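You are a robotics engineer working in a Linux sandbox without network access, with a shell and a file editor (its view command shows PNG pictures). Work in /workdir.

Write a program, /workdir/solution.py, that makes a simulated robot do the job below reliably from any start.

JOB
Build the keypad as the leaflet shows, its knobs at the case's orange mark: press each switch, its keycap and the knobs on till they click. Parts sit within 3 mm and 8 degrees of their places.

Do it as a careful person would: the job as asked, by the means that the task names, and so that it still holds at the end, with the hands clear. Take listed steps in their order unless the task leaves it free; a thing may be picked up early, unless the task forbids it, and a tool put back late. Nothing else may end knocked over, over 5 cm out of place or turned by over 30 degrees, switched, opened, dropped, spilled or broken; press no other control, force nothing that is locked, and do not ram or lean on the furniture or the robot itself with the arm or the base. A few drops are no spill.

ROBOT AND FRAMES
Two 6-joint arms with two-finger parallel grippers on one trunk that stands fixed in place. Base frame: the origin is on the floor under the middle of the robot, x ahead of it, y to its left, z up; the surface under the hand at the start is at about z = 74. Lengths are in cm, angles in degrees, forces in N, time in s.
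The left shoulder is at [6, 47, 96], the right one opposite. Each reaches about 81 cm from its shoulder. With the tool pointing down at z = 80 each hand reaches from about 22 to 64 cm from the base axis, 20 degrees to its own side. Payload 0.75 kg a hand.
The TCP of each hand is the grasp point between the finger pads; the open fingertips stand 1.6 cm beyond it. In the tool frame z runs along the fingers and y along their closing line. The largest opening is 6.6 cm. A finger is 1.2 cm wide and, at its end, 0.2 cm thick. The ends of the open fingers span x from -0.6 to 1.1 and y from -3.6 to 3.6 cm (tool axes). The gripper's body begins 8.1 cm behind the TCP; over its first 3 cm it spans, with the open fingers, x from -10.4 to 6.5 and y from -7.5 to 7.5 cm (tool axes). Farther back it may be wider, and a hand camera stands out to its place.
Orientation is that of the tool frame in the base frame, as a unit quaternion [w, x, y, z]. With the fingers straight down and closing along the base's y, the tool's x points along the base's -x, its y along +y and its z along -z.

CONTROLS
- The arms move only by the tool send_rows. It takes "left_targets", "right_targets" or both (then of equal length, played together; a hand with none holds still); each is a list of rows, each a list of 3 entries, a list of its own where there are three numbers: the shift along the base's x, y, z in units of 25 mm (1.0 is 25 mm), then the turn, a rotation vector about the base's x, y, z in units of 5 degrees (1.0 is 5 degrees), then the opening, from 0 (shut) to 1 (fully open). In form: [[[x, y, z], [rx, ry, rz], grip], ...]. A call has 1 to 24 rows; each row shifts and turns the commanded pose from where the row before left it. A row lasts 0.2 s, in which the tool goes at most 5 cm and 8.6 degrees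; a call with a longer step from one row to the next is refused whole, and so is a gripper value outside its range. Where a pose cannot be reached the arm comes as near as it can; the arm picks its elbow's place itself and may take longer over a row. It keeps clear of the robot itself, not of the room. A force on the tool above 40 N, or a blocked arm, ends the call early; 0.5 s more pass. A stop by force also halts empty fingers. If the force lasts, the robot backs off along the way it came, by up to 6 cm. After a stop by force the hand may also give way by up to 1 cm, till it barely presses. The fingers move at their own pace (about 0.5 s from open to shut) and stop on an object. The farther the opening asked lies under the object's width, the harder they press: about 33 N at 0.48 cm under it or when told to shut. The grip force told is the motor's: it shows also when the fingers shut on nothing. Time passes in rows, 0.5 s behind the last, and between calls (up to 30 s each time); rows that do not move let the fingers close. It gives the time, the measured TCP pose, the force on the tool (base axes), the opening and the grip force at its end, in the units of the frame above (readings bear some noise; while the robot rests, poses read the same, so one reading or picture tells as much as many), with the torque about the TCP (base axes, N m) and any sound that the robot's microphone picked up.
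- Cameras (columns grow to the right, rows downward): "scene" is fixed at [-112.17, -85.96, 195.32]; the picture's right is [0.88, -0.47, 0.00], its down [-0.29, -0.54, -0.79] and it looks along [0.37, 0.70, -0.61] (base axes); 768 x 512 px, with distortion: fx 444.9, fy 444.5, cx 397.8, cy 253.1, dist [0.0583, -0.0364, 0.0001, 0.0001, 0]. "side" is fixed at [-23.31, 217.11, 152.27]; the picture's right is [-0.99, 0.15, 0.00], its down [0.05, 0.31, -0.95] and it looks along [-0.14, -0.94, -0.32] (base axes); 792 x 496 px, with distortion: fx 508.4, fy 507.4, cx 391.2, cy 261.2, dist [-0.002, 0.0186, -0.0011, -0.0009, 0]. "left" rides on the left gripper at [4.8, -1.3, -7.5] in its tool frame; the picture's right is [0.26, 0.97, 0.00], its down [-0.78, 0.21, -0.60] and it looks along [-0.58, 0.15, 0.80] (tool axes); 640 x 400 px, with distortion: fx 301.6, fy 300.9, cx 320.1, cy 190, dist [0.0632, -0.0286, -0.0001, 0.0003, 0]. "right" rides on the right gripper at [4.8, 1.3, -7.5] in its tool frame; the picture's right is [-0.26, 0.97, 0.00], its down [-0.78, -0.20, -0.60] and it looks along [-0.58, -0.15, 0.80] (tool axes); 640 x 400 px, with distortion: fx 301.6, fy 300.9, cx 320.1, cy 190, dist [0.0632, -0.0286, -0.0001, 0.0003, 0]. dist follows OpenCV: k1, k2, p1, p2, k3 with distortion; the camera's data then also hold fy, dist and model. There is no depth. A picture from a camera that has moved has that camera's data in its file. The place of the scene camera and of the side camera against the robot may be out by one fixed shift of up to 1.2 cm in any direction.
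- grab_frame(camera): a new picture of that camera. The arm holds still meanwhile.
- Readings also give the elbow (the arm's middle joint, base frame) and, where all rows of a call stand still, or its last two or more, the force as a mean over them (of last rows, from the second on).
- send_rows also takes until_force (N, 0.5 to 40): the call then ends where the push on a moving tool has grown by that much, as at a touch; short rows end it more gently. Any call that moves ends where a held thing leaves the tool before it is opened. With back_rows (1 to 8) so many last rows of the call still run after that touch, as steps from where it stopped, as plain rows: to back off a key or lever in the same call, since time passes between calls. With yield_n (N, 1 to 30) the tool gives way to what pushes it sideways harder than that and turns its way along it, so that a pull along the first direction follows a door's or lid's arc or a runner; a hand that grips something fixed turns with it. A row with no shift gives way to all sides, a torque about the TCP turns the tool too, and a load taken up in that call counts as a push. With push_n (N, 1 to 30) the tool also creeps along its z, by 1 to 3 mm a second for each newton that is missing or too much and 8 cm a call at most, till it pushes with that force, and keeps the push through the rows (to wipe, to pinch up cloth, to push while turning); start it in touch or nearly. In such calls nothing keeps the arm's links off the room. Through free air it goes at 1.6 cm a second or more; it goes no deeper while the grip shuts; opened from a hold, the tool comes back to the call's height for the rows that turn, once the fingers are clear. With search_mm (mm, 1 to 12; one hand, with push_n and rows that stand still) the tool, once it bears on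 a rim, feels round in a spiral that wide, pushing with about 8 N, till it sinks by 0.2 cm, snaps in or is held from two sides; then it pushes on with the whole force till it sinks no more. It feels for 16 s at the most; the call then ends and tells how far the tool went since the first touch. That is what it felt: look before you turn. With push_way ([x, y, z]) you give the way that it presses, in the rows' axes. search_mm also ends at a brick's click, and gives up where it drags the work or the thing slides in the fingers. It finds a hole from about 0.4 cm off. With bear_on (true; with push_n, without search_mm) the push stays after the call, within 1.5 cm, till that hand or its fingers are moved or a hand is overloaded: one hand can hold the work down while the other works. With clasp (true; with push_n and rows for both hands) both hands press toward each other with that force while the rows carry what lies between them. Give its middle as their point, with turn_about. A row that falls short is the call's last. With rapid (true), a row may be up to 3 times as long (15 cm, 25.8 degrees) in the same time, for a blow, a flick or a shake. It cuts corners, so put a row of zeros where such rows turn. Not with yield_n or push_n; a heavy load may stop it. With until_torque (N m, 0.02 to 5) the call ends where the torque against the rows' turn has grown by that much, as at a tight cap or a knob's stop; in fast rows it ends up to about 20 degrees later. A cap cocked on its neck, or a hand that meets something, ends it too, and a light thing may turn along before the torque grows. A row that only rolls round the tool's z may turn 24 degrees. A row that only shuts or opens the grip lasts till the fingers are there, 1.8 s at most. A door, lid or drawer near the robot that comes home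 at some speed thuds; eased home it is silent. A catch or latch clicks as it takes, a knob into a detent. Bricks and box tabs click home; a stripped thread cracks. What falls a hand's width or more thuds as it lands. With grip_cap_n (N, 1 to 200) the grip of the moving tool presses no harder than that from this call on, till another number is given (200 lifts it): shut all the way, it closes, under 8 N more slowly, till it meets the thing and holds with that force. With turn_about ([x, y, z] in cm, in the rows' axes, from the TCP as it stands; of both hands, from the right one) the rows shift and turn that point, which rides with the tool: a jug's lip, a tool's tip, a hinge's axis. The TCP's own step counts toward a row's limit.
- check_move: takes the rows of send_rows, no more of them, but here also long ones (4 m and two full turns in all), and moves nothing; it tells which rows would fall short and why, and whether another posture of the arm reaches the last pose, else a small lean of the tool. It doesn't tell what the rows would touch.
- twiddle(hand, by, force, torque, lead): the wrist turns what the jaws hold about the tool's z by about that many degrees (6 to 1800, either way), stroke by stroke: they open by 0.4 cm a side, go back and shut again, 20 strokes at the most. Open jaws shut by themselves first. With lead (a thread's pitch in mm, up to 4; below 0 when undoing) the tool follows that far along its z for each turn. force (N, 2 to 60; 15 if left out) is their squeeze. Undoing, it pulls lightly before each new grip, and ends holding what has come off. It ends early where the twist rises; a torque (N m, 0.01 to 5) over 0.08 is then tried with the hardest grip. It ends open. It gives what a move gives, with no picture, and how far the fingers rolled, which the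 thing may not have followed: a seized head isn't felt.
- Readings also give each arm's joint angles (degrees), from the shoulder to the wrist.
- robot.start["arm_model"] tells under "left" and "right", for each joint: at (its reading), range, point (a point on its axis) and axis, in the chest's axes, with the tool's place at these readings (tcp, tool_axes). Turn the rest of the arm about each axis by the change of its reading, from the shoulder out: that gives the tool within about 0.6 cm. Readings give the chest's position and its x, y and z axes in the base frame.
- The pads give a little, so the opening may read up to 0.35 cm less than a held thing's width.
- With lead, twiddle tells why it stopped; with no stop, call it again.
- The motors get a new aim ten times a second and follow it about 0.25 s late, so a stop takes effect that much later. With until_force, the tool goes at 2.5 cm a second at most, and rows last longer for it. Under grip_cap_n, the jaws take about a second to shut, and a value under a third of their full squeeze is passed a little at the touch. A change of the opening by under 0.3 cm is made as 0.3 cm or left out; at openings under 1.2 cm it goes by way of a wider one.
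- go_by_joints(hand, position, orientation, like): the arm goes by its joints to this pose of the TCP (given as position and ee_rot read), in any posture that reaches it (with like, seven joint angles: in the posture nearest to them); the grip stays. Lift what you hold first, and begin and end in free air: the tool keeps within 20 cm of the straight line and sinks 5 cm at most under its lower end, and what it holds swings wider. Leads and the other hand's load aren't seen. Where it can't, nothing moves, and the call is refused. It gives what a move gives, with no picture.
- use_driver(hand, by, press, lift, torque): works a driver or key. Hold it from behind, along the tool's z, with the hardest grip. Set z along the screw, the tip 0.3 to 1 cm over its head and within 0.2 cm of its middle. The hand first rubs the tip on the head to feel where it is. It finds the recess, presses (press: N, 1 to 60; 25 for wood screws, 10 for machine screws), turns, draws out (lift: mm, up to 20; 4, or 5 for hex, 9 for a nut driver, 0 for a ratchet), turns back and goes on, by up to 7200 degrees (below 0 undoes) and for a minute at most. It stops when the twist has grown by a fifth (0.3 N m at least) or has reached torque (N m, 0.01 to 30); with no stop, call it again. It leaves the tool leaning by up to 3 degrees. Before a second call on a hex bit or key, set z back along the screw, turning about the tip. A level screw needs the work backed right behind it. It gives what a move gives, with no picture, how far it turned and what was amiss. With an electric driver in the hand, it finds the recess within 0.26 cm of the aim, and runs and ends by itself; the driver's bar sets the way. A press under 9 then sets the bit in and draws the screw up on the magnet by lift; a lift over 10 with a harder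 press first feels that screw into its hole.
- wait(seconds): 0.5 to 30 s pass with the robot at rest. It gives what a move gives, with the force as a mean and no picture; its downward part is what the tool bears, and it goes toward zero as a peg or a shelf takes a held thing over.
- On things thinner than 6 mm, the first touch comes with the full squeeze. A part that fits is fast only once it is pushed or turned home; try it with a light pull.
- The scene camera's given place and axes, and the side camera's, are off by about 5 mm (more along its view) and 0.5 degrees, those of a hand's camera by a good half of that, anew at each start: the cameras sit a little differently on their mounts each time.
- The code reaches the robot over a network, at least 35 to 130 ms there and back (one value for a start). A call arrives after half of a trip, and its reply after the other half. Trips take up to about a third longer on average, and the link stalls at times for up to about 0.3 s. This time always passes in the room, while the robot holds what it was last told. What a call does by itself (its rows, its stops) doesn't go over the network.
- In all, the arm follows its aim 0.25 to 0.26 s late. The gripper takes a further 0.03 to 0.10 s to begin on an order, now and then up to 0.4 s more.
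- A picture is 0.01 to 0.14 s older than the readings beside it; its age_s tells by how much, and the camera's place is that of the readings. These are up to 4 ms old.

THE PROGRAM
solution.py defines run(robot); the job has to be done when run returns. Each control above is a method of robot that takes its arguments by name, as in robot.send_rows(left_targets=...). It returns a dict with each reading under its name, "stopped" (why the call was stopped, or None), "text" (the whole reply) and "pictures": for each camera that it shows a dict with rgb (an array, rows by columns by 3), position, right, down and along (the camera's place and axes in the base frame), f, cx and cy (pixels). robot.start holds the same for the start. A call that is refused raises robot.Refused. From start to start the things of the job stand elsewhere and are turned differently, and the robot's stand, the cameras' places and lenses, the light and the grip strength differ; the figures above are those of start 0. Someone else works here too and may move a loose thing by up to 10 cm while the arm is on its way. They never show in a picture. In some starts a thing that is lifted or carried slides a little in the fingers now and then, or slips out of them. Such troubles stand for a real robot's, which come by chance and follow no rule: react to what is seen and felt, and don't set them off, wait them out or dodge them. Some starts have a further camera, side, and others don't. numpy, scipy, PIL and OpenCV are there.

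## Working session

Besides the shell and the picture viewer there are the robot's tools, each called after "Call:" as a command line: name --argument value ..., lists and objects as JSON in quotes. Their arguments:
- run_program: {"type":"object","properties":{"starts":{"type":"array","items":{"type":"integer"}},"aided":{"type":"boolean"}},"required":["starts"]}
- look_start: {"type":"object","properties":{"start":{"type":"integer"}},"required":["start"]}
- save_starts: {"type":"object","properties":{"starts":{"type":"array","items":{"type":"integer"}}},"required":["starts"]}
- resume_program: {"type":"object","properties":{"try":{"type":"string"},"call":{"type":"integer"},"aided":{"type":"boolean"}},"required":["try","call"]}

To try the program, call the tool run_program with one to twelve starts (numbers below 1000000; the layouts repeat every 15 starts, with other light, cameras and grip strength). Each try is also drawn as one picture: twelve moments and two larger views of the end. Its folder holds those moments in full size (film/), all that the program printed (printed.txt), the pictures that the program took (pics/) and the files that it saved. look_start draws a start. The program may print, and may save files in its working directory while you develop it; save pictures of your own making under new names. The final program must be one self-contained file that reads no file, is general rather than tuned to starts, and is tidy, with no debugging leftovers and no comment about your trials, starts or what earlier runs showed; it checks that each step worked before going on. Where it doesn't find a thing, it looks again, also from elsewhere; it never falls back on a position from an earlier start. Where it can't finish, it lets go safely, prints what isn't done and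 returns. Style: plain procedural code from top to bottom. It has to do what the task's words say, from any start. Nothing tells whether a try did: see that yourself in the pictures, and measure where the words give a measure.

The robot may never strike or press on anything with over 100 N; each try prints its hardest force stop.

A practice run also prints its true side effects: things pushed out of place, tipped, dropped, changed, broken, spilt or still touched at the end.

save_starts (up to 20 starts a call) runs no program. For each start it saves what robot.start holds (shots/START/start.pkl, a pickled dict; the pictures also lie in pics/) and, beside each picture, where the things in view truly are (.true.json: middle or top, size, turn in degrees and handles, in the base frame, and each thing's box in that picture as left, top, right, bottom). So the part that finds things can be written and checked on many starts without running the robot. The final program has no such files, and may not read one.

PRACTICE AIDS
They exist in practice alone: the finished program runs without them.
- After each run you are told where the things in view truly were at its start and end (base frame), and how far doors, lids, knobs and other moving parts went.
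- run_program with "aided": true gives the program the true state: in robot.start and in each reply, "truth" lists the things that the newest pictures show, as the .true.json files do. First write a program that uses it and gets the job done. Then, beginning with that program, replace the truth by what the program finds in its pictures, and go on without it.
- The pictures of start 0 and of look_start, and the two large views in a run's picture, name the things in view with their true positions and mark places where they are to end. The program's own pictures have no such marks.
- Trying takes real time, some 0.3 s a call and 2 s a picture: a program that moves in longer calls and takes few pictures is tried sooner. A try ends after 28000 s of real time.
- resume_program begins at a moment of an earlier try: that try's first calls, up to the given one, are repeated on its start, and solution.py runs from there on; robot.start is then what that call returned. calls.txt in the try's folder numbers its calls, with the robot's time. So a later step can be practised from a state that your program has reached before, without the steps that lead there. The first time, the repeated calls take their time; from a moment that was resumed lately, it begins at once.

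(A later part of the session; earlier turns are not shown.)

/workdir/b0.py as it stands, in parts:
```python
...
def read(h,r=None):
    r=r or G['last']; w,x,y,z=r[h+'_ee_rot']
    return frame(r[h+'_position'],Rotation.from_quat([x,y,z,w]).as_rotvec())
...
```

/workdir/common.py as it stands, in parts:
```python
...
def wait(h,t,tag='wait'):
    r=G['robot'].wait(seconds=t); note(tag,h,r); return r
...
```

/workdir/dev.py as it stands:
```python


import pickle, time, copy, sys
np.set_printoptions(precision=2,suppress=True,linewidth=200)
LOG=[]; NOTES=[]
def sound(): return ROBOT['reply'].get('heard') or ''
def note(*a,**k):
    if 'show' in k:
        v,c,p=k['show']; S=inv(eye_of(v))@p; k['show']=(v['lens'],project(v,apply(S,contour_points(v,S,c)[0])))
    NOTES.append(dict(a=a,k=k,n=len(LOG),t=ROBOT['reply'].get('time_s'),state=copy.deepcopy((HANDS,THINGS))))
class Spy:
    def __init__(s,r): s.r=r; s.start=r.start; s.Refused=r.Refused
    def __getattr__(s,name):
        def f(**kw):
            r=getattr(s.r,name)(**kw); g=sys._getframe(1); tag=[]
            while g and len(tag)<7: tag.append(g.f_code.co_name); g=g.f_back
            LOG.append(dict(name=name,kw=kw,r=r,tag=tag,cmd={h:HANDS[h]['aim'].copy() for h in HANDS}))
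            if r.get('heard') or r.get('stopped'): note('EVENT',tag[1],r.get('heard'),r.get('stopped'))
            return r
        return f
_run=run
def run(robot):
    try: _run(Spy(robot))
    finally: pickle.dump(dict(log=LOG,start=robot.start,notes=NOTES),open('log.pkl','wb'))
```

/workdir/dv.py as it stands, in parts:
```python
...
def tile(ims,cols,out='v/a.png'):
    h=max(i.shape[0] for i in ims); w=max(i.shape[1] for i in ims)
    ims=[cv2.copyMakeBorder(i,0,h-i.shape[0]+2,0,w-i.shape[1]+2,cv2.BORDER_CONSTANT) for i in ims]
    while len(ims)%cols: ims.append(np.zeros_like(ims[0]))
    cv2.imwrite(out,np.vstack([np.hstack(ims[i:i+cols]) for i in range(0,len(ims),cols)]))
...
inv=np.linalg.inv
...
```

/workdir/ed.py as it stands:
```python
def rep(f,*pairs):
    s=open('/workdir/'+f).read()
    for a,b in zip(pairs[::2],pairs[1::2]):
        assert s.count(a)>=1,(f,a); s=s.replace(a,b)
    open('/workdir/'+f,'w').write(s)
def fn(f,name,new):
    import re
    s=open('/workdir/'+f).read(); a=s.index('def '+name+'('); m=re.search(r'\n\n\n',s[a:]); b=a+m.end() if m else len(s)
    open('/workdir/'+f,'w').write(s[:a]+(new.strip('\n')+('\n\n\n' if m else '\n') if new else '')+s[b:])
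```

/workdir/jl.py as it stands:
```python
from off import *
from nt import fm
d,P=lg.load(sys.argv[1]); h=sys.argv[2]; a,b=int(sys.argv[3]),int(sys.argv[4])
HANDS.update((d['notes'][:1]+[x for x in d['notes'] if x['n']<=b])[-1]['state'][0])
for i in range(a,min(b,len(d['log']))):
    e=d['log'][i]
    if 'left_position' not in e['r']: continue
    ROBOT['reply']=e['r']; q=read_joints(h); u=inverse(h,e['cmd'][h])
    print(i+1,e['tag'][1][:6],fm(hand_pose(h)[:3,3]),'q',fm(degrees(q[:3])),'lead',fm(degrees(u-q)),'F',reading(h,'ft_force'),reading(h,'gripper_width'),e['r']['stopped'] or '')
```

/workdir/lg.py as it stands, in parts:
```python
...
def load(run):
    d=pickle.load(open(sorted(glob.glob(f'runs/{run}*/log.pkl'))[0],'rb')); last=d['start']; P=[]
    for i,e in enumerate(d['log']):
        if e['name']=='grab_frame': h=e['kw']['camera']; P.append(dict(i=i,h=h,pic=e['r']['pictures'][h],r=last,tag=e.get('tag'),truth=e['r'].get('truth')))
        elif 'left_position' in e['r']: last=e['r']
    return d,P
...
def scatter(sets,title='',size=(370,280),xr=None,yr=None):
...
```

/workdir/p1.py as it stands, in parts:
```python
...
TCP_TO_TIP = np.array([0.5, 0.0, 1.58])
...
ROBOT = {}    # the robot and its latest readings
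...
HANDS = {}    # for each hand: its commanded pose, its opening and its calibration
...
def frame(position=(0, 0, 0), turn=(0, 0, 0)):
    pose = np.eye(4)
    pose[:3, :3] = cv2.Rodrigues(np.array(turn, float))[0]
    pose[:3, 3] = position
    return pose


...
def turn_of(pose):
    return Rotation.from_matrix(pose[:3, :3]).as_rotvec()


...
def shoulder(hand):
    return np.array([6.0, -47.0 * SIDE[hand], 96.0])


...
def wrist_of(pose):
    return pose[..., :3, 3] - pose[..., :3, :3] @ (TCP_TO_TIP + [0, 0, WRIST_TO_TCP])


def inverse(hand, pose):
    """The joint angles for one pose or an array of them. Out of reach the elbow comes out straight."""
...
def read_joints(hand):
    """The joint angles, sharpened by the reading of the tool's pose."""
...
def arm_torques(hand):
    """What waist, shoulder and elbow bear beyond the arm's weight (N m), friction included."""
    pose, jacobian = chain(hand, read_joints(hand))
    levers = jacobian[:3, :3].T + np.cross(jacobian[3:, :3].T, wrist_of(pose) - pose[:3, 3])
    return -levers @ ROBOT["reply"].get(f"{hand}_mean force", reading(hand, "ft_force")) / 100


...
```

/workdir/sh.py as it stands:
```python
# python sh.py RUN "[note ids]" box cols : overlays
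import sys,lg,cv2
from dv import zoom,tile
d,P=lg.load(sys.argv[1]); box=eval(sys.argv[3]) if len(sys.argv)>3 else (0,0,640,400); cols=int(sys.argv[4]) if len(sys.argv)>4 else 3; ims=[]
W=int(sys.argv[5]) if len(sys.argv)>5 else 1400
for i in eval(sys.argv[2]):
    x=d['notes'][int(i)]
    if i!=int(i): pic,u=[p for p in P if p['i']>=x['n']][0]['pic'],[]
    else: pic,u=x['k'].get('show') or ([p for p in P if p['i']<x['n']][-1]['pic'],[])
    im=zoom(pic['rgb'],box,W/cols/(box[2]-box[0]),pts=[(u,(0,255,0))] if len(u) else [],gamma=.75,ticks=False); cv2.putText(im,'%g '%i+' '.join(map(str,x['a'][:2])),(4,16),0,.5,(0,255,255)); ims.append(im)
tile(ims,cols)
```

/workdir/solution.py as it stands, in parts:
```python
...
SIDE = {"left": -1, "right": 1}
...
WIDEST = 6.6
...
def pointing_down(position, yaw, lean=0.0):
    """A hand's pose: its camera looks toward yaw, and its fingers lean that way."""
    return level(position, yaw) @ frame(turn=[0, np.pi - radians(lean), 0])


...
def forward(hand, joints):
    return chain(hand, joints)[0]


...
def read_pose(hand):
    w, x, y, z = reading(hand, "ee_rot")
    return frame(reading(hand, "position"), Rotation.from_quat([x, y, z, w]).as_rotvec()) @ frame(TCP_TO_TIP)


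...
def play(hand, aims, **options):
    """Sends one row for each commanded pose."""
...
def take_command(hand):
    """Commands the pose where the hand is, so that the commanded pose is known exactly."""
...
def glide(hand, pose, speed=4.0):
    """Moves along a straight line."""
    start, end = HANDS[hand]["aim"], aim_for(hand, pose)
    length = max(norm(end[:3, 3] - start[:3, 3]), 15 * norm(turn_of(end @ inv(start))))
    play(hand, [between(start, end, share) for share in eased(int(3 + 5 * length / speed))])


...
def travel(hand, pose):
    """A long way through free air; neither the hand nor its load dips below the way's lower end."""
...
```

View /workdir/v/a.png

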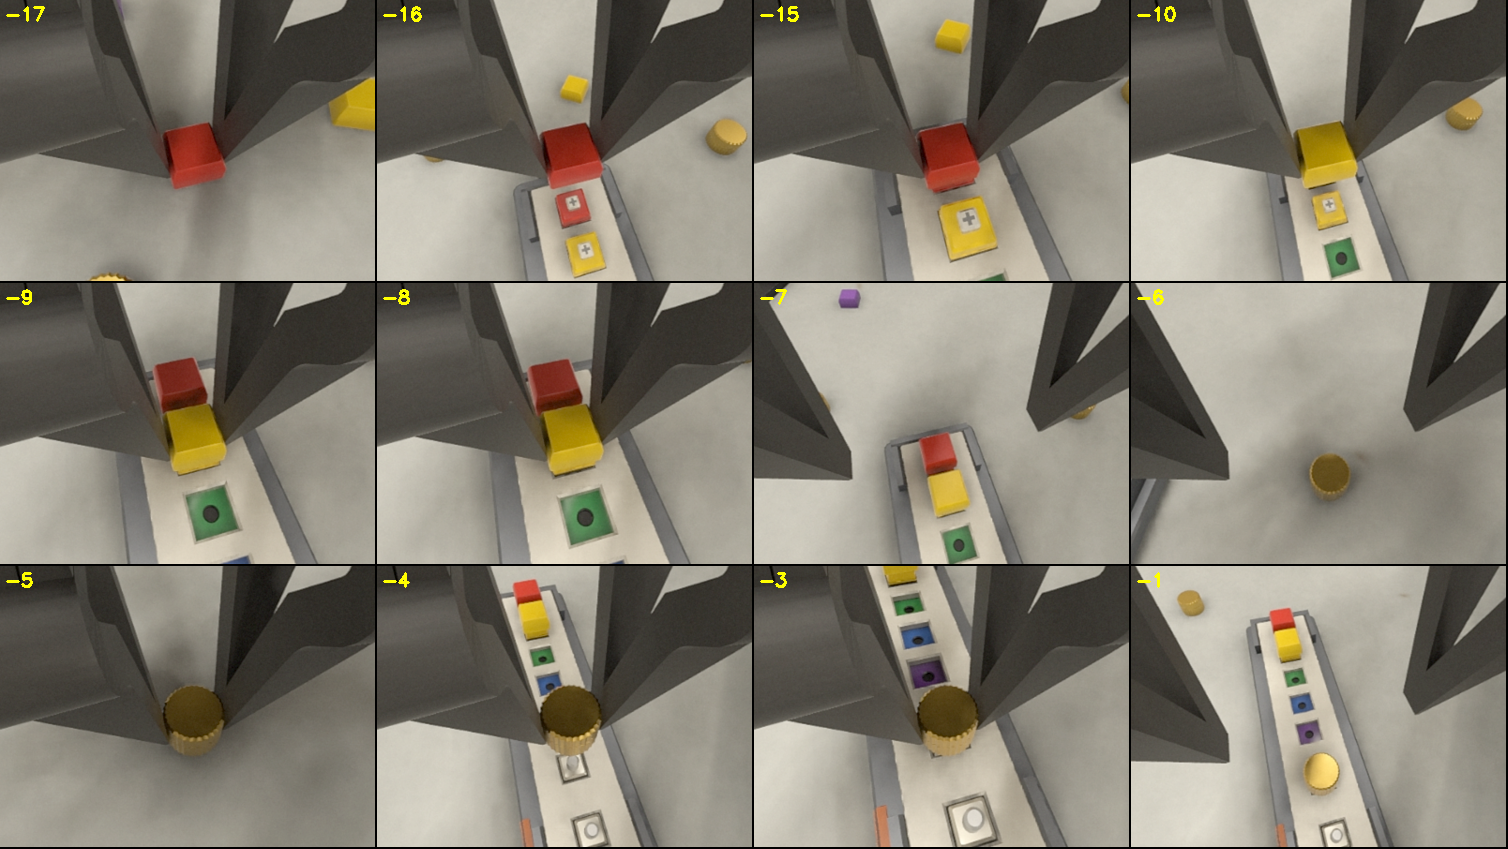

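```bash
cd /workdir; sed -i "s/'F',reading(h,'ft_force'),/'T',fm(arm_torques(h)),'Fz',reading(h,'ft_force')[2],/" jl.py; python jl.py 023_start4 right 241 254; python nt.py 023_start4 '' 74 84;  python jl.py 023_start2 left 172 180; python sh.py 023_start4 "[74,77,78,83.5]" "(200,40,460,260)" 4; cp v/a.png v/b.png;  python sh.py 023_start2 "[55,61.5,76,82.5]" "(200,40,460,260)" 4; python -c "
import cv2,numpy as np
cv2.imwrite('v/a.png',np.vstack([cv2.imread(f'v/{s}.png') for s in 'ba']))"
```

```text
242 glide [64.83 -21.29 81.10] q [17.78 67.76 35.52] lead [-0.09 -0.87 1.32 0.34 -1.35 -0.27] T [-0.36 2.59 1.99] Fz 5.1 6.6 
243 look [64.80 -21.30 81.04] q [17.78 67.79 35.57] lead [-0.09 -0.89 1.27 0.34 -1.35 -0.27] T [-0.09 2.19 1.67] Fz 5.2 6.6 
245 glide [64.61 -21.59 78.98] q [17.78 67.89 39.50] lead [-0.01 -0.05 -0.94 0.03 0.10 0.51] T [0.34 1.70 2.02] Fz 3.5 2.52 
246 steer [64.64 -21.58 78.05] q [17.77 68.56 40.10] lead [0.10 0.26 -1.09 -0.03 0.20 0.52] T [-0.42 1.88 1.65] Fz 3.5 2.52 
247 steer [64.51 -21.57 76.90] q [17.79 69.48 40.58] lead [0.06 0.17 -0.93 0.00 0.03 0.41] T [0.15 2.30 1.88] Fz 4.1 2.52 
248 steer [64.35 -21.61 75.90] q [17.76 70.42 40.62] lead [-0.07 0.00 -1.23 -0.07 0.09 0.31] T [0.32 1.70 0.67] Fz 3.0 2.52 
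249 steer [64.27 -21.67 75.35] q [17.73 71.02 40.44] lead [-0.11 0.06 -1.93 -0.12 0.37 0.33] T [0.22 1.77 -1.34] Fz 3.5 2.52 
250 steer [64.42 -21.64 75.29] q [17.74 71.34 39.95] lead [-0.00 0.27 -2.13 -0.13 0.50 0.44] T [0.31 1.62 -1.65] Fz 3.3 2.52 
251 steer [64.49 -21.64 75.24] q [17.74 71.44 39.86] lead [0.08 0.27 -1.70 -0.01 0.23 0.20] T [0.57 2.23 0.71] Fz 4.0 2.52 
252 set_fi [64.51 -21.64 75.25] q [17.71 71.44 39.86] lead [0.11 0.27 -1.70 -0.11 0.25 0.28] T [-0.21 1.78 -0.04] Fz 4.9 1.45 
253 look [64.52 -21.64 75.24] q [17.70 71.50 39.78] lead [0.11 0.21 -1.62 -0.11 0.22 0.28] T [-0.07 2.20 0.07] Fz 4.4 1.45 
#74 c244 fit yellow switch True n=82 sup=0.98 moved=[0.06 -0.11 0.00] yaw=-1.84
#75 c251 descend right miss=[0.18 0.10 0.56] lead=0.20
#76 c252 grip yellow switch width=1.45 lean=-24.00
#77 c254 held yellow switch n=56 sup=0.62 d=[-0.01 -0.01 0.02 0.09 -0.29 0.14]
#78 c259 held yellow switch n=57 sup=0.77 d=[0.02 -0.02 0.01 0.20 -0.38 0.11]
#79 c259 fit case True n=347 sup=0.99 moved=[-0.01 0.00 -0.03] yaw=-0.04
#80 c266 descend right miss=[0.10 0.10 -0.08] lead=-0.03
#81 c267 sink at=[-0.03 -0.11 0.58] lead=-0.03 f=[-1.40 -6.30 10.30]
#82 c268 sink at=[-0.04 -0.10 0.57] lead=-0.03 f=[-2.90 -5.40 11.10]
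#83 c269 sink at=[-0.03 -0.10 0.58] lead=-0.03 f=[2.50 1.70 9.40]
173 glide [32.84 0.62 79.82] q [-58.91 57.66 53.67] lead [0.07 0.27 -0.61 0.05 -0.06 -0.38] T [0.34 2.34 1.68] Fz 4.7 3.92 
174 steer [32.73 0.98 78.59] q [-58.79 58.15 55.26] lead [0.09 0.23 -0.91 0.08 0.03 -0.13] T [0.02 2.32 0.42] Fz 3.9 3.92 
175 steer [32.71 1.00 77.35] q [-58.81 59.52 55.18] lead [-0.05 0.10 -1.02 0.05 -0.05 -0.23] T [-0.23 2.36 -0.31] Fz 3.8 3.92 
176 steer [32.70 1.00 76.66] q [-58.81 60.36 54.98] lead [-0.02 0.14 -1.22 0.04 -0.11 -0.18] T [-0.54 2.55 -0.54] Fz 4.2 3.92 
177 steer [32.73 0.92 76.36] q [-58.82 60.81 54.72] lead [0.02 0.22 -1.27 0.04 -0.11 -0.14] T [-0.04 2.40 -0.56] Fz 4.0 3.92 
178 steer [32.77 0.83 76.17] q [-58.83 61.04 54.67] lead [0.05 0.24 -1.14 0.05 -0.04 -0.09] T [0.12 2.39 0.20] Fz 4.2 3.92 
179 steer [32.79 0.78 76.07] q [-58.81 61.14 54.69] lead [0.08 0.16 -0.80 0.14 -0.15 -0.01] T [0.03 2.56 0.14] Fz 4.5 3.92 
180 steer [32.86 0.72 75.94] q [-58.79 61.24 54.76] lead [0.14 0.41 -0.75 0.09 -0.18 0.09] T [0.31 3.16 1.71] Fz 5.9 3.92 
```

View /workdir/v/a.png

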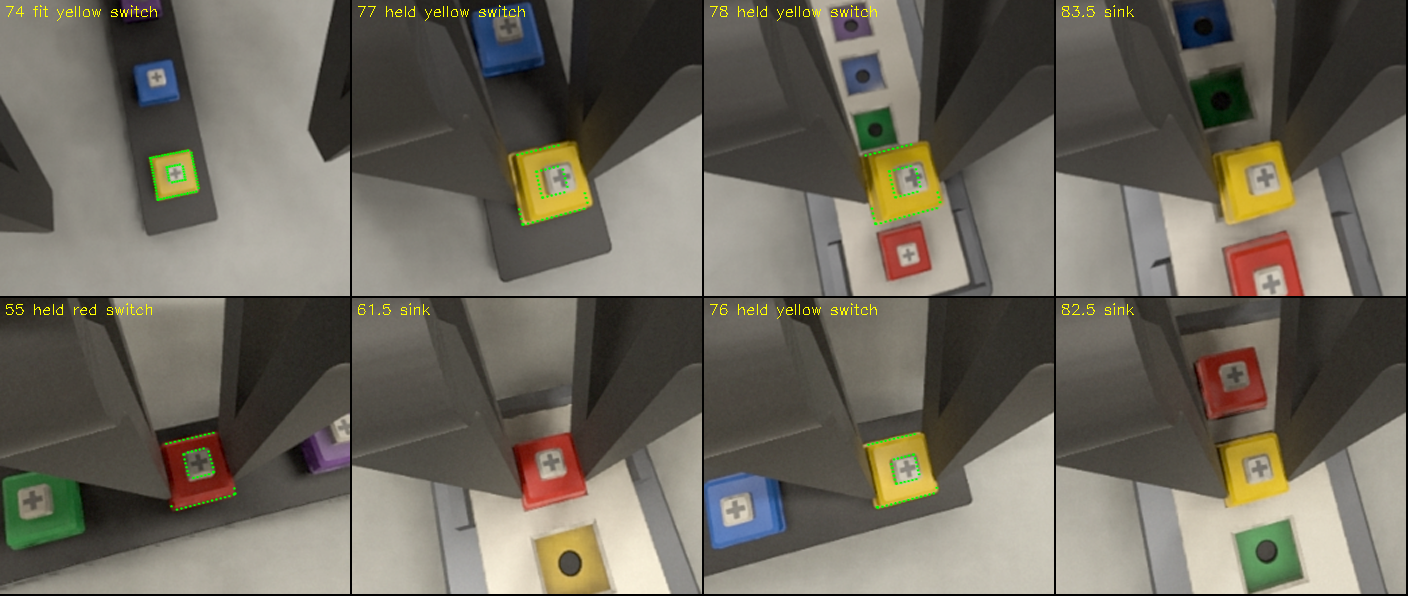

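```bash
cd /workdir; cat > t19.py <<'E'
from off import *
from nt import fm
ims=[]
for run,h in (('022_start4','left'),('022_start4','right'),('020','left'),('021_start0','right')):
  d,P=lg.load(run); HANDS.update(d['notes'][-1]['state'][0]); R=[]
  for i,e in enumerate(d['log']):
    if 'left_position' not in e['r'] or e['r']['stopped']: continue
    if h+'_targets' not in e['kw'] or e['tag'][1]=='push': continue
    ROBOT['reply']=e['r']; q=read_joints(h); u=inverse(h,e['cmd'][h]); t=arm_torques(h)
    rest=(u-q)[2]-t[2]/230+radians(.35)
    R.append(np.r_[len(R),rest*300*np.sin(q[2]/2),degrees(q),{'travel':0,'glide':1,'steer':2,'rise':3}.get(e['tag'][1],4)])
  R=np.array(R); g=[R[R[:,8]==k] for k in range(5)]
  for c,n in ((0,'idx'),(2,'waist'),(4,'elbow'),(7,'roll')): ims.append(lg.scatter([(r[:,c],r[:,1]) for r in g],f'{run} {h} mm vs {n}'))
tile(ims,4)
E
python t19.py
```

```text
(no output)
```

View /workdir/v/a.png

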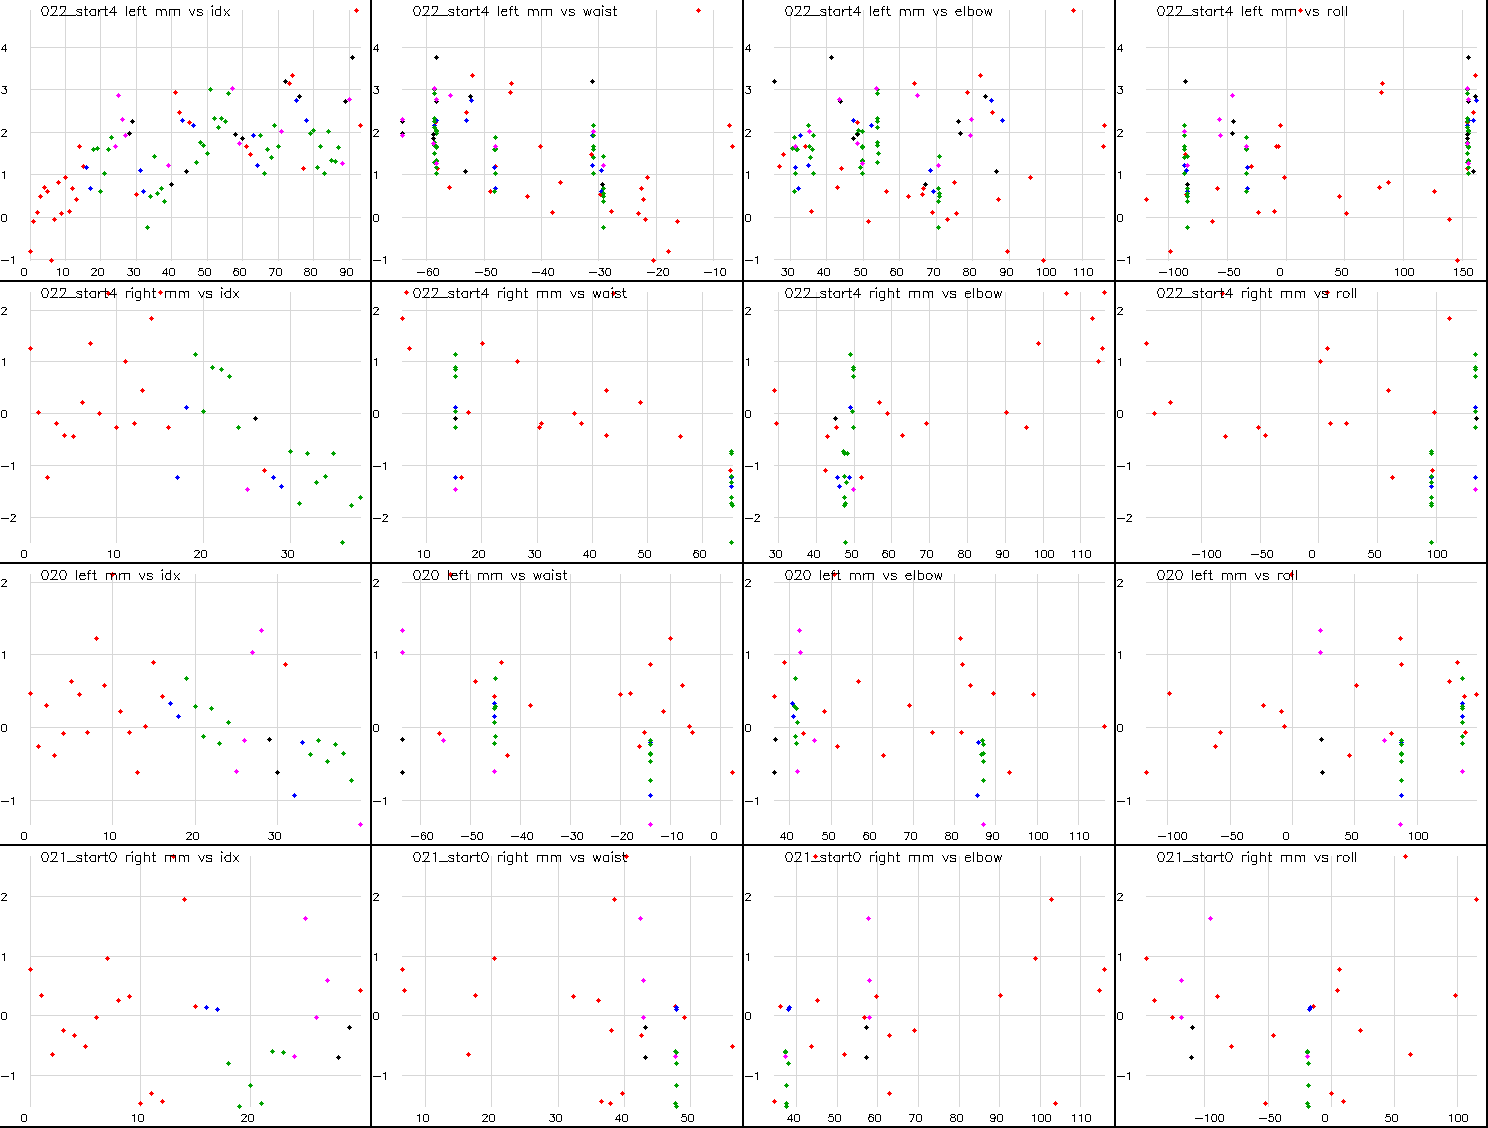

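```bash
cd /workdir; cat > exp.py <<'E'
def main():
    h='right'
    travel(h,pointing_down([58,-22,86],100,-10)); glide(h,pointing_down([58,-22,82],100,-10))
    for dith in (0,0.3,0.7,1.5):
        for j,step in ((2,.12),(2,-.12),(1,.03),(0,.03),(4,.08)):
            for k in range(16):
                a=HANDS[h]['aim']; u=inverse(h,a); u[j]+=radians(step); b=forward(h,u)
                r=lambda s: forward(h,u+radians([0,0,0,0,0,s*dith]))
                play(h,[r(1),r(-1),b])
                note('ramp',dith,j,step,u=degrees(u),q=degrees(read_joints(h)),t=arm_torques(h))
def run(robot):
    ROBOT.update(robot=robot, reply=robot.start)
    for hand in SIDE:
        HANDS[hand] = {"aim": read_pose(hand), "opening": WIDEST, "grip": None, "load": [],"offsets": np.zeros(6), "shift": np.zeros(3), "base": np.zeros(3)}
    take_command('right'); main()
E
cat p?.py exp.py dev.py > solution.py
```

```text
(no output)
```

Call:
run_program --starts '[4]' --aided true

```text
start 4: the program crashed; ended at 1 s after 1 calls; force stops 0; side effects: none; picture: runs/024_start4/film.png
truly, at the start (base frame, cm): keypad case middle [53.2, 1.1, 75.1], turned -19.0 degrees; keypad board middle [48.3, 23.0, 76.7], turned -123.0 degrees; switch plate middle [55.0, 18.7, 76.0], turned -123.0 degrees; red key switch middle [59.7, -30.2, 75.6], turned -117.0 degrees; yellow key switch middle [64.5, -20.5, 75.6], turned -117.0 degrees; green key switch middle [58.1, -33.4, 75.6], turned -117.0 degrees; blue key switch middle [62.9, -23.8, 75.6], turned -117.0 degrees; purple key switch middle [61.3, -27.0, 75.6], turned -117.0 degrees; red keycap middle [48.5, -16.0, 74.5], turned -86.0 degrees; yellow keycap middle [35.3, -28.2, 74.5], turned 108.0 degrees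; green keycap middle [48.0, -9.1, 74.5], turned 176.0 degrees; blue keycap middle [41.8, -38.0, 74.5], turned -159.0 degrees; purple keycap middle [43.2, -31.1, 74.5], turned -116.0 degrees; brass knob middle [48.4, -22.3, 74.8], turned -107.0 degrees; brass knob middle [41.7, -26.6, 74.8], turned -143.0 degrees; switch holder middle [61.3, -27.0, 74.4], turned -117.0 degrees
truly, at the end (base frame, cm): keypad case middle [53.2, 1.1, 75.1], turned -19.0 degrees; keypad board middle [48.3, 23.0, 76.7], turned -123.0 degrees; switch plate middle [55.0, 18.7, 76.0], turned -123.0 degrees; red key switch middle [59.7, -30.2, 75.6], turned -117.0 degrees; yellow key switch middle [64.5, -20.5, 75.6], turned -117.0 degrees; green key switch middle [58.1, -33.4, 75.6], turned -117.0 degrees; blue key switch middle [62.9, -23.8, 75.6], turned -117.0 degrees; purple key switch middle [61.3, -27.0, 75.6], turned -117.0 degrees; red keycap middle [48.5, -16.0, 74.5], turned -86.0 degrees; yellow keycap middle [35.3, -28.2, 74.5], turned 108.0 degrees; green keycap middle [48.0, -9.1, 74.5], turned 176.0 degrees; blue keycap middle [41.8, -38.0, 74.5], turned -159.0 degrees; purple keycap middle [43.2, -31.1, 74.5], turned -116.0 degrees; brass knob middle [48.4, -22.3, 74.8], turned -107.0 degrees; brass knob middle [41.7, -26.6, 74.8], turned -143.0 degrees; switch holder middle [61.3, -27.0, 74.4], turned -117.0 degrees
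Traceback (most recent call last):
  File "solution.py", line 1097, in run
    try: _run(Spy(robot))
         ~~~~^^^^^^^^^^^^
  File "solution.py", line 1074, in run
    take_command('right'); main()
                           ~~~~^^
  File "solution.py", line 1062, in main
    travel(h,pointing_down([58,-22,86],100,-10)); glide(h,pointing_down([58,-22,82],100,-10))
    ~~~~~~^^^^^^^^^^^^^^^^^^^^^^^^^^^^^^^^^^^^^^
  File "solution.py", line 245, in travel
    state, end = HANDS[hand], inverse(hand, aim_for(hand, pose))
                                            ~~~~~~~^^^^^^^^^^^^
  File "solution.py", line 210, in aim_for
    raise Trouble(f"the {hand} hand can't reach that far")
<run_path>.Trouble: the right hand can't reach that far
```

```bash
cd /workdir; cat > t20.py <<'E'
from off import *
d,P=lg.load(sys.argv[1]); N=[x for x in d['notes'] if x['a'][0]=='ramp']; ims=[]
for k in range(0,len(N),16):
    g=N[k:k+16]; j=g[0]['a'][2]; u=np.array([x['k']['u'] for x in g]); q=np.array([x['k']['q'] for x in g])
    ims.append(lg.scatter([(np.arange(16),q[:,j]-u[0,j]),(np.arange(16),u[:,j]-u[0,j])],str(g[0]['a'][1:]),size=(290,220)))
tile(ims,5)
E
python t20.py 024
```

```text
Traceback (most recent call last):
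  File "/workdir/t20.py", line 6, in <module>
    tile(ims,5)
    ~~~~^^^^^^^
  File "/workdir/dv.py", line 25, in tile
    h=max(i.shape[0] for i in ims); w=max(i.shape[1] for i in ims)
ValueError: max() iterable argument is empty
```

View /workdir/v/a.png

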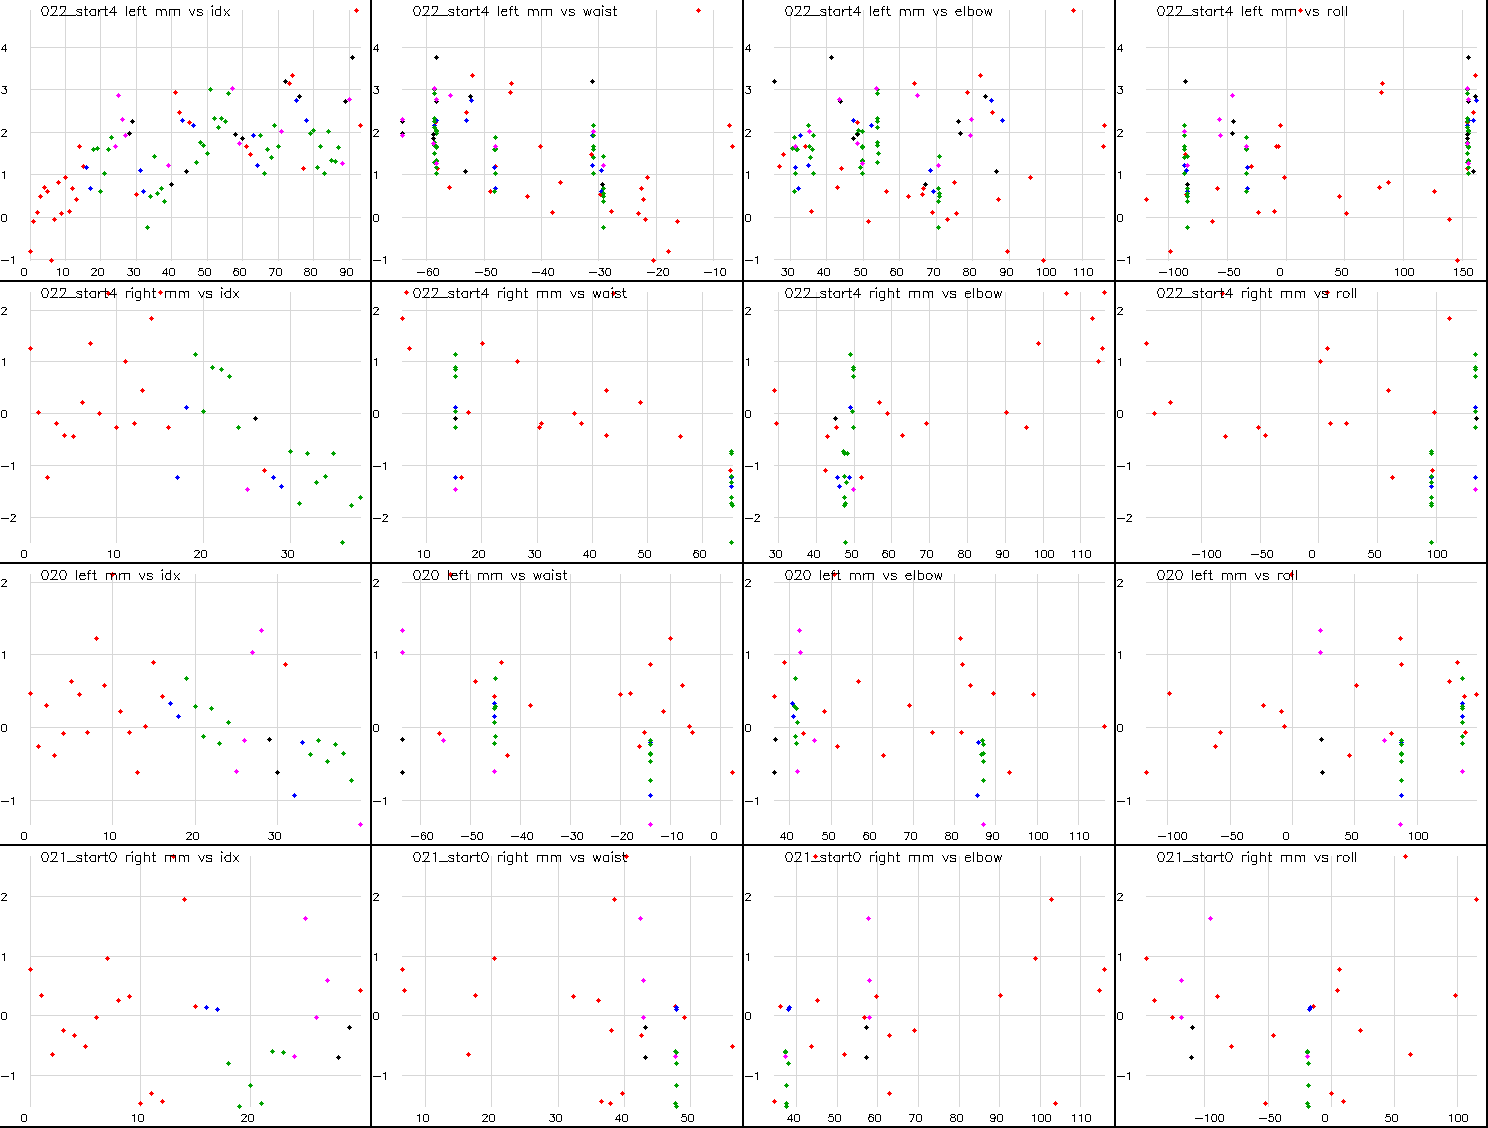

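```bash
cd /workdir; sed -i 's/\[58,-22,8/[55,-22,8/g; s/,100,-10)/,110,0)/g' exp.py; cat p?.py exp.py dev.py > solution.py; python -c "
from off import *
print(degrees(inverse('right',pointing_down([55,-22,82],110,0))),degrees(inverse('right',pointing_down([55,-22,86],110,0))))"
```

```text
[ 27.55  58.99  46.89   0.    74.12 -82.45] [ 27.55  56.61  43.53   0.    79.86 -82.45]
```

Call:
run_program --starts '[4]' --aided true

```text
start 4: the program ran to its end; ended at 389 s after 323 calls; force stops 0; side effects: none; picture: runs/025_start4/film.png
truly, at the start (base frame, cm): keypad case middle [53.2, 1.1, 75.1], turned -19.0 degrees; keypad board middle [48.3, 23.0, 76.7], turned -123.0 degrees; switch plate middle [55.0, 18.7, 76.0], turned -123.0 degrees; red key switch middle [59.7, -30.2, 75.6], turned -117.0 degrees; yellow key switch middle [64.5, -20.5, 75.6], turned -117.0 degrees; green key switch middle [58.1, -33.4, 75.6], turned -117.0 degrees; blue key switch middle [62.9, -23.8, 75.6], turned -117.0 degrees; purple key switch middle [61.3, -27.0, 75.6], turned -117.0 degrees; red keycap middle [48.5, -16.0, 74.5], turned -86.0 degrees; yellow keycap middle [35.3, -28.2, 74.5], turned 108.0 degrees; green keycap middle [48.0, -9.1, 74.5], turned 176.0 degrees; blue keycap middle [41.8, -38.0, 74.5], turned -159.0 degrees; purple keycap middle [43.2, -31.1, 74.5], turned -116.0 degrees; brass knob middle [48.4, -22.3, 74.8], turned -107.0 degrees; brass knob middle [41.7, -26.6, 74.8], turned -143.0 degrees; switch holder middle [61.3, -27.0, 74.4], turned -117.0 degrees
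truly, at the end (base frame, cm): keypad case middle [53.2, 1.1, 75.1], turned -19.0 degrees; keypad board middle [48.3, 23.0, 76.7], turned -123.0 degrees; switch plate middle [55.0, 18.7, 76.0], turned -123.0 degrees; red key switch middle [59.7, -30.2, 75.6], turned -117.0 degrees; yellow key switch middle [64.5, -20.5, 75.6], turned -117.0 degrees; green key switch middle [58.1, -33.4, 75.6], turned -117.0 degrees; blue key switch middle [62.9, -23.8, 75.6], turned -117.0 degrees; purple key switch middle [61.3, -27.0, 75.6], turned -117.0 degrees; red keycap middle [48.5, -16.0, 74.5], turned -86.0 degrees; yellow keycap middle [35.3, -28.2, 74.5], turned 108.0 degrees; green keycap middle [48.0, -9.1, 74.5], turned 176.0 degrees; blue keycap middle [41.8, -38.0, 74.5], turned -159.0 degrees; purple keycap middle [43.2, -31.1, 74.5], turned -116.0 degrees; brass knob middle [48.4, -22.3, 74.8], turned -107.0 degrees; brass knob middle [41.7, -26.6, 74.8], turned -143.0 degrees; switch holder middle [61.3, -27.0, 74.4], turned -117.0 degrees
```

```bash
cd /workdir; python t20.py 025 && echo done
```

```text
done
```

View /workdir/v/a.png

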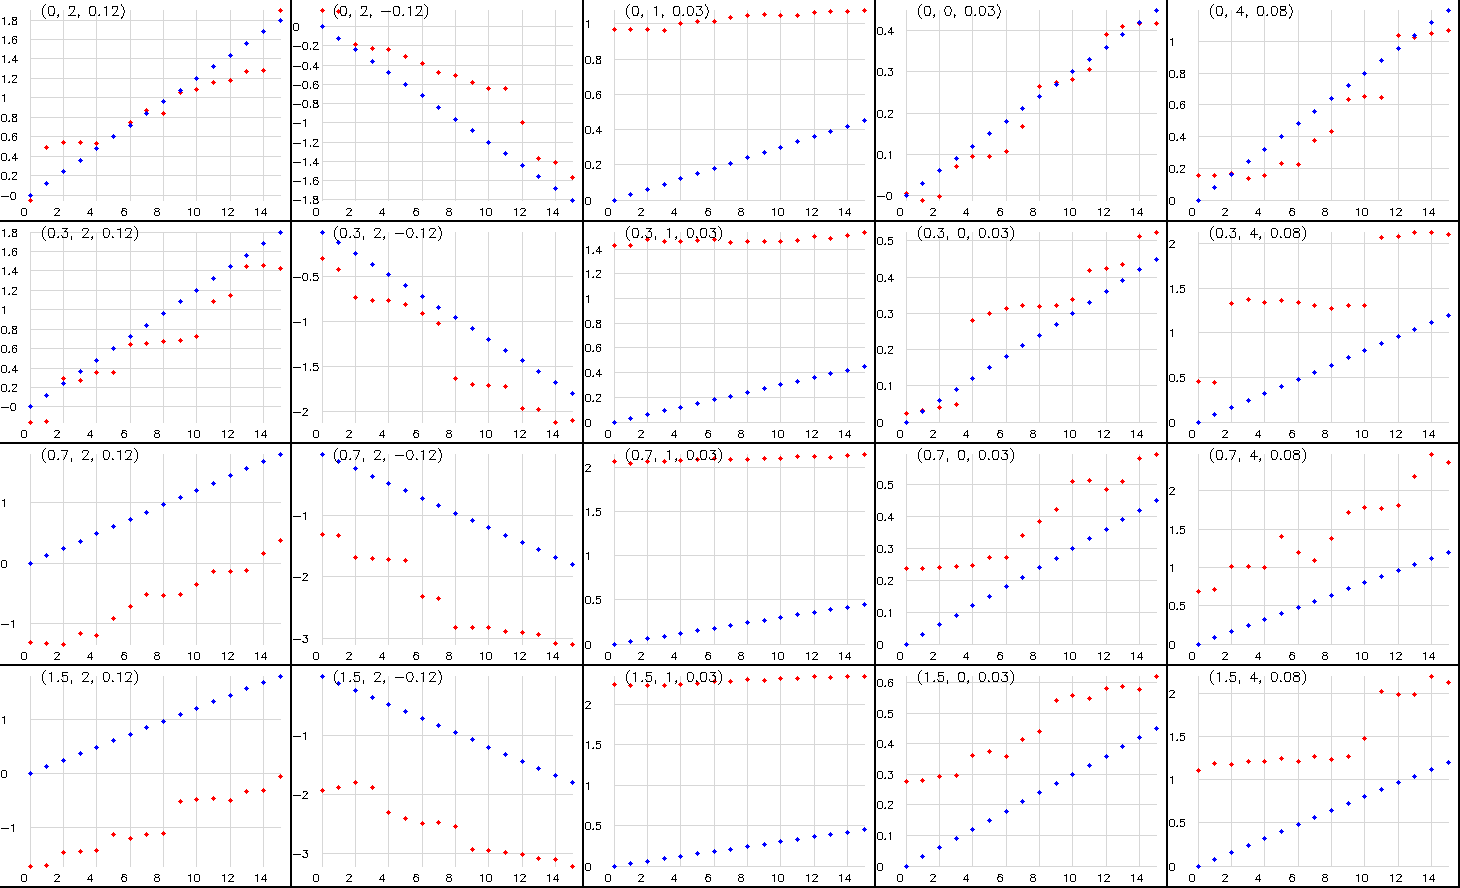

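```bash
cd /workdir; cat > t21.py <<'E'
from off import *
d,P=lg.load(sys.argv[1]); h='right'; R=[]
for e in d['log'][3:]:
    ROBOT['reply']=e['r']; m=forward(h,read_joints(h))@frame(-TCP_TO_TIP); c=e['cmd'][h]@frame(-TCP_TO_TIP)
    R.append(np.r_[(m-c)[:3,3],degrees(turn_of(m@inv(c)))])
R=np.array(R); tile([lg.scatter([(np.arange(len(R)),R[:,j])],'x y z rx ry rz'.split()[j],size=(700,230)) for j in (0,3,1,4,2,5)],2)
for e in d['log'][3:24]: print(e['r']['right_position'],e['r']['right_ee_rot'],e['r']['right_joint angles'])
print(d['log'][3]['kw'])
E
python t21.py 025
```

```text
[55.02, -21.49, 83.64] [-0.003, 0.818, -0.576, 0.001] [27.5, 47.8, 0.0, 57.9, 0.0, 73.9, -82.3]
[54.88, -21.58, 83.34] [-0.002, 0.818, -0.576, 0.0] [27.5, 47.9, 0.0, 58.4, 0.0, 73.5, -82.3]
[54.83, -21.58, 83.28] [0.0, 0.819, -0.574, -0.001] [27.5, 47.9, 0.0, 58.5, 0.0, 73.6, -82.5]
[54.8, -21.59, 83.25] [0.0, 0.819, -0.574, -0.001] [27.5, 47.9, 0.0, 58.5, 0.0, 73.7, -82.5]
[54.8, -21.61, 83.19] [0.0, 0.819, -0.574, -0.001] [27.5, 48.0, 0.0, 58.5, 0.0, 73.7, -82.5]
[54.74, -21.64, 83.14] [0.001, 0.819, -0.574, -0.001] [27.5, 48.0, 0.0, 58.5, 0.0, 73.7, -82.5]
[54.69, -21.65, 83.04] [0.003, 0.819, -0.574, -0.002] [27.5, 48.0, 0.0, 58.7, 0.0, 73.7, -82.5]
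[54.63, -21.68, 82.97] [0.003, 0.819, -0.574, -0.003] [27.5, 48.0, 0.0, 58.8, 0.0, 73.7, -82.5]
[54.6, -21.7, 82.92] [0.005, 0.819, -0.574, -0.004] [27.5, 48.1, 0.0, 58.8, 0.0, 73.8, -82.5]
[54.49, -21.72, 82.85] [0.006, 0.819, -0.574, -0.004] [27.5, 48.1, 0.0, 59.0, 0.0, 73.8, -82.5]
[54.46, -21.73, 82.81] [0.007, 0.819, -0.574, -0.004] [27.5, 48.1, 0.0, 59.0, 0.0, 73.8, -82.5]
[54.45, -21.77, 82.75] [0.007, 0.819, -0.574, -0.005] [27.5, 48.1, 0.0, 59.1, 0.0, 73.8, -82.5]
[54.43, -21.78, 82.72] [0.008, 0.819, -0.574, -0.004] [27.5, 48.1, 0.0, 59.1, 0.0, 73.8, -82.5]
[54.39, -21.79, 82.68] [0.008, 0.819, -0.574, -0.005] [27.5, 48.1, 0.0, 59.2, 0.0, 73.8, -82.5]
[54.36, -21.81, 82.63] [0.009, 0.819, -0.574, -0.005] [27.5, 48.2, 0.0, 59.2, 0.0, 73.8, -82.5]
[54.18, -21.93, 82.31] [0.011, 0.819, -0.574, -0.007] [27.5, 48.2, 0.0, 59.8, 0.0, 73.5, -82.5]
[54.09, -21.96, 82.31] [0.015, 0.819, -0.574, -0.008] [27.5, 48.2, 0.0, 59.8, 0.0, 73.9, -82.5]
[54.08, -21.98, 82.33] [0.015, 0.819, -0.574, -0.008] [27.5, 48.2, 0.0, 59.8, 0.0, 74.0, -82.5]
[54.13, -21.99, 82.5] [0.015, 0.819, -0.574, -0.009] [27.5, 48.2, 0.0, 59.4, 0.0, 74.3, -82.5]
[54.2, -21.93, 82.47] [0.013, 0.818, -0.574, -0.008] [27.4, 48.3, 0.0, 59.4, 0.1, 74.1, -82.5]
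[54.21, -21.92, 82.47] [0.013, 0.819, -0.574, -0.008] [27.4, 48.3, 0.0, 59.4, 0.1, 74.1, -82.5]
{'right_targets': [[[-0.020708540487891013, -0.010801848334631358, -0.024517299159401772], [-0.01109947799454541, 0.02127913504465524, -1.2030588155450085e-15], 1.0], [[0.0, 0.0, 0.0], [-4.521148289167276e-18, -1.305360784261888e-18, -1.7146923155453628e-17], 1.0], [[0.0, 0.0, 0.0], [-4.521148289167276e-18, -1.305360784261888e-18, -1.7146923155453628e-17], 1.0]]}
```

View /workdir/v/a.png

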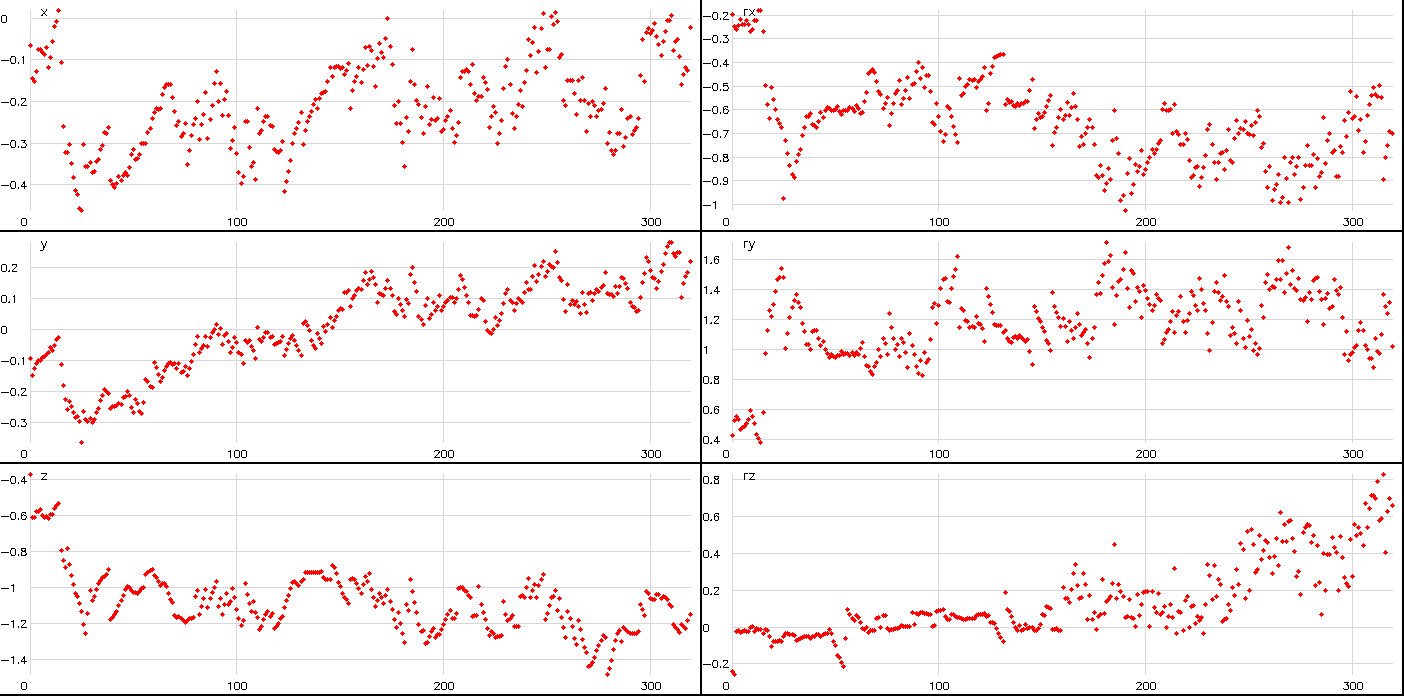

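```bash
cd /workdir; cat > t22.py <<'E'
from off import *
for run,h in (('025','right'),('022_start4','left'),('022_start4','right'),('020','left')):
  d,P=lg.load(run); HANDS.update(d['notes'][-1]['state'][0]); qs=(.001,.0025,.005,.01,.02,.025,.05,.1); acc=np.zeros((len(qs),2,3)); X=[];Y=[]
  for e in d['log']:
    if h+'_targets' not in e['kw'] or e['r']['stopped']: continue
    s=np.array([r[0] for r in e['kw'][h+'_targets']])*2.5
    for k,g in enumerate(qs): acc[k,0]+=(np.round(s/g)*g-s).sum(0); acc[k,1]+=np.round(s.sum(0)/g)*g-s.sum(0)
    ROBOT['reply']=e['r']; q=read_joints(h); u=inverse(h,e['cmd'][h]); t=arm_torques(h); w=wrist_of(forward(h,q))-shoulder(h); w/=norm(w)
    if e['tag'][1]=='push': continue
    Y.append(-((u-q)[2]-t[2]/230+radians(.35))*30*np.sin(q[2]/2)); X.append(acc@w)
  X=np.array(X);Y=np.array(Y); print(run,h,'std',Y.std().round(3)); print(np.round(10*(Y[:,None,None]-X).std(0).T,2))
E
python t22.py
```

```text
025 right std 0.168
[[ 1.69  1.99  1.21  2.89  1.63  0.91 10.15  8.44]
 [ 1.69  1.99  1.21  2.89  1.64  0.92 10.17  8.47]]
022_start4 left std 0.099
[[1.01 1.01 0.93 1.66 0.83 1.94 3.21 1.92]
 [0.98 0.99 0.96 1.1  1.29 1.09 1.1  0.96]]
022_start4 right std 0.114
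[[1.13 1.13 1.1  1.49 1.07 1.13 2.3  3.44]
 [1.14 1.13 1.17 1.13 1.14 1.1  1.16 1.57]]
020 left std 0.065
[[0.66 0.65 0.63 0.84 0.83 0.72 1.19 2.05]
 [0.65 0.65 0.65 0.69 0.67 0.84 0.63 0.94]]
```

```bash
cd /workdir; python - <<'E'
from ed import *
fn('exp.py','main','''def main():
    h='right'; R=ROBOT['robot']
    travel(h,pointing_down([50,-47,88],0,0)); glide(h,pointing_down([50,-47,85],0,0)); R.wait(seconds=20)
    for n,calls in ((24,10),(1,60)):
      for s in (0,.0004,.0016,.003,.004,.006,.014):
        r0=R.wait(seconds=2)
        for k in range(calls): R.send_rows(right_targets=[[[0,s,0],[0,0,s],1]]*n)
        r=R.wait(seconds=2); note('q',n,s,want=[s*2.5*n*calls,s*5*n*calls],got=np.array(r['right_position'])-r0['right_position'],j=np.array(r['right_joint angles'])-r0['right_joint angles'])
''')
s=open('exp.py').read()+'''
def run(robot):
    ROBOT.update(robot=robot, reply=robot.start)
    for hand in SIDE:
        HANDS[hand] = {"aim": read_pose(hand), "opening": WIDEST, "grip": None, "load": [],"offsets": np.zeros(6), "shift": np.zeros(3), "base": np.zeros(3)}
    take_command('right'); main()
'''
open('exp.py','w').write(s)
E
cat p?.py exp.py dev.py > solution.py
```

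```text
(no output)
```

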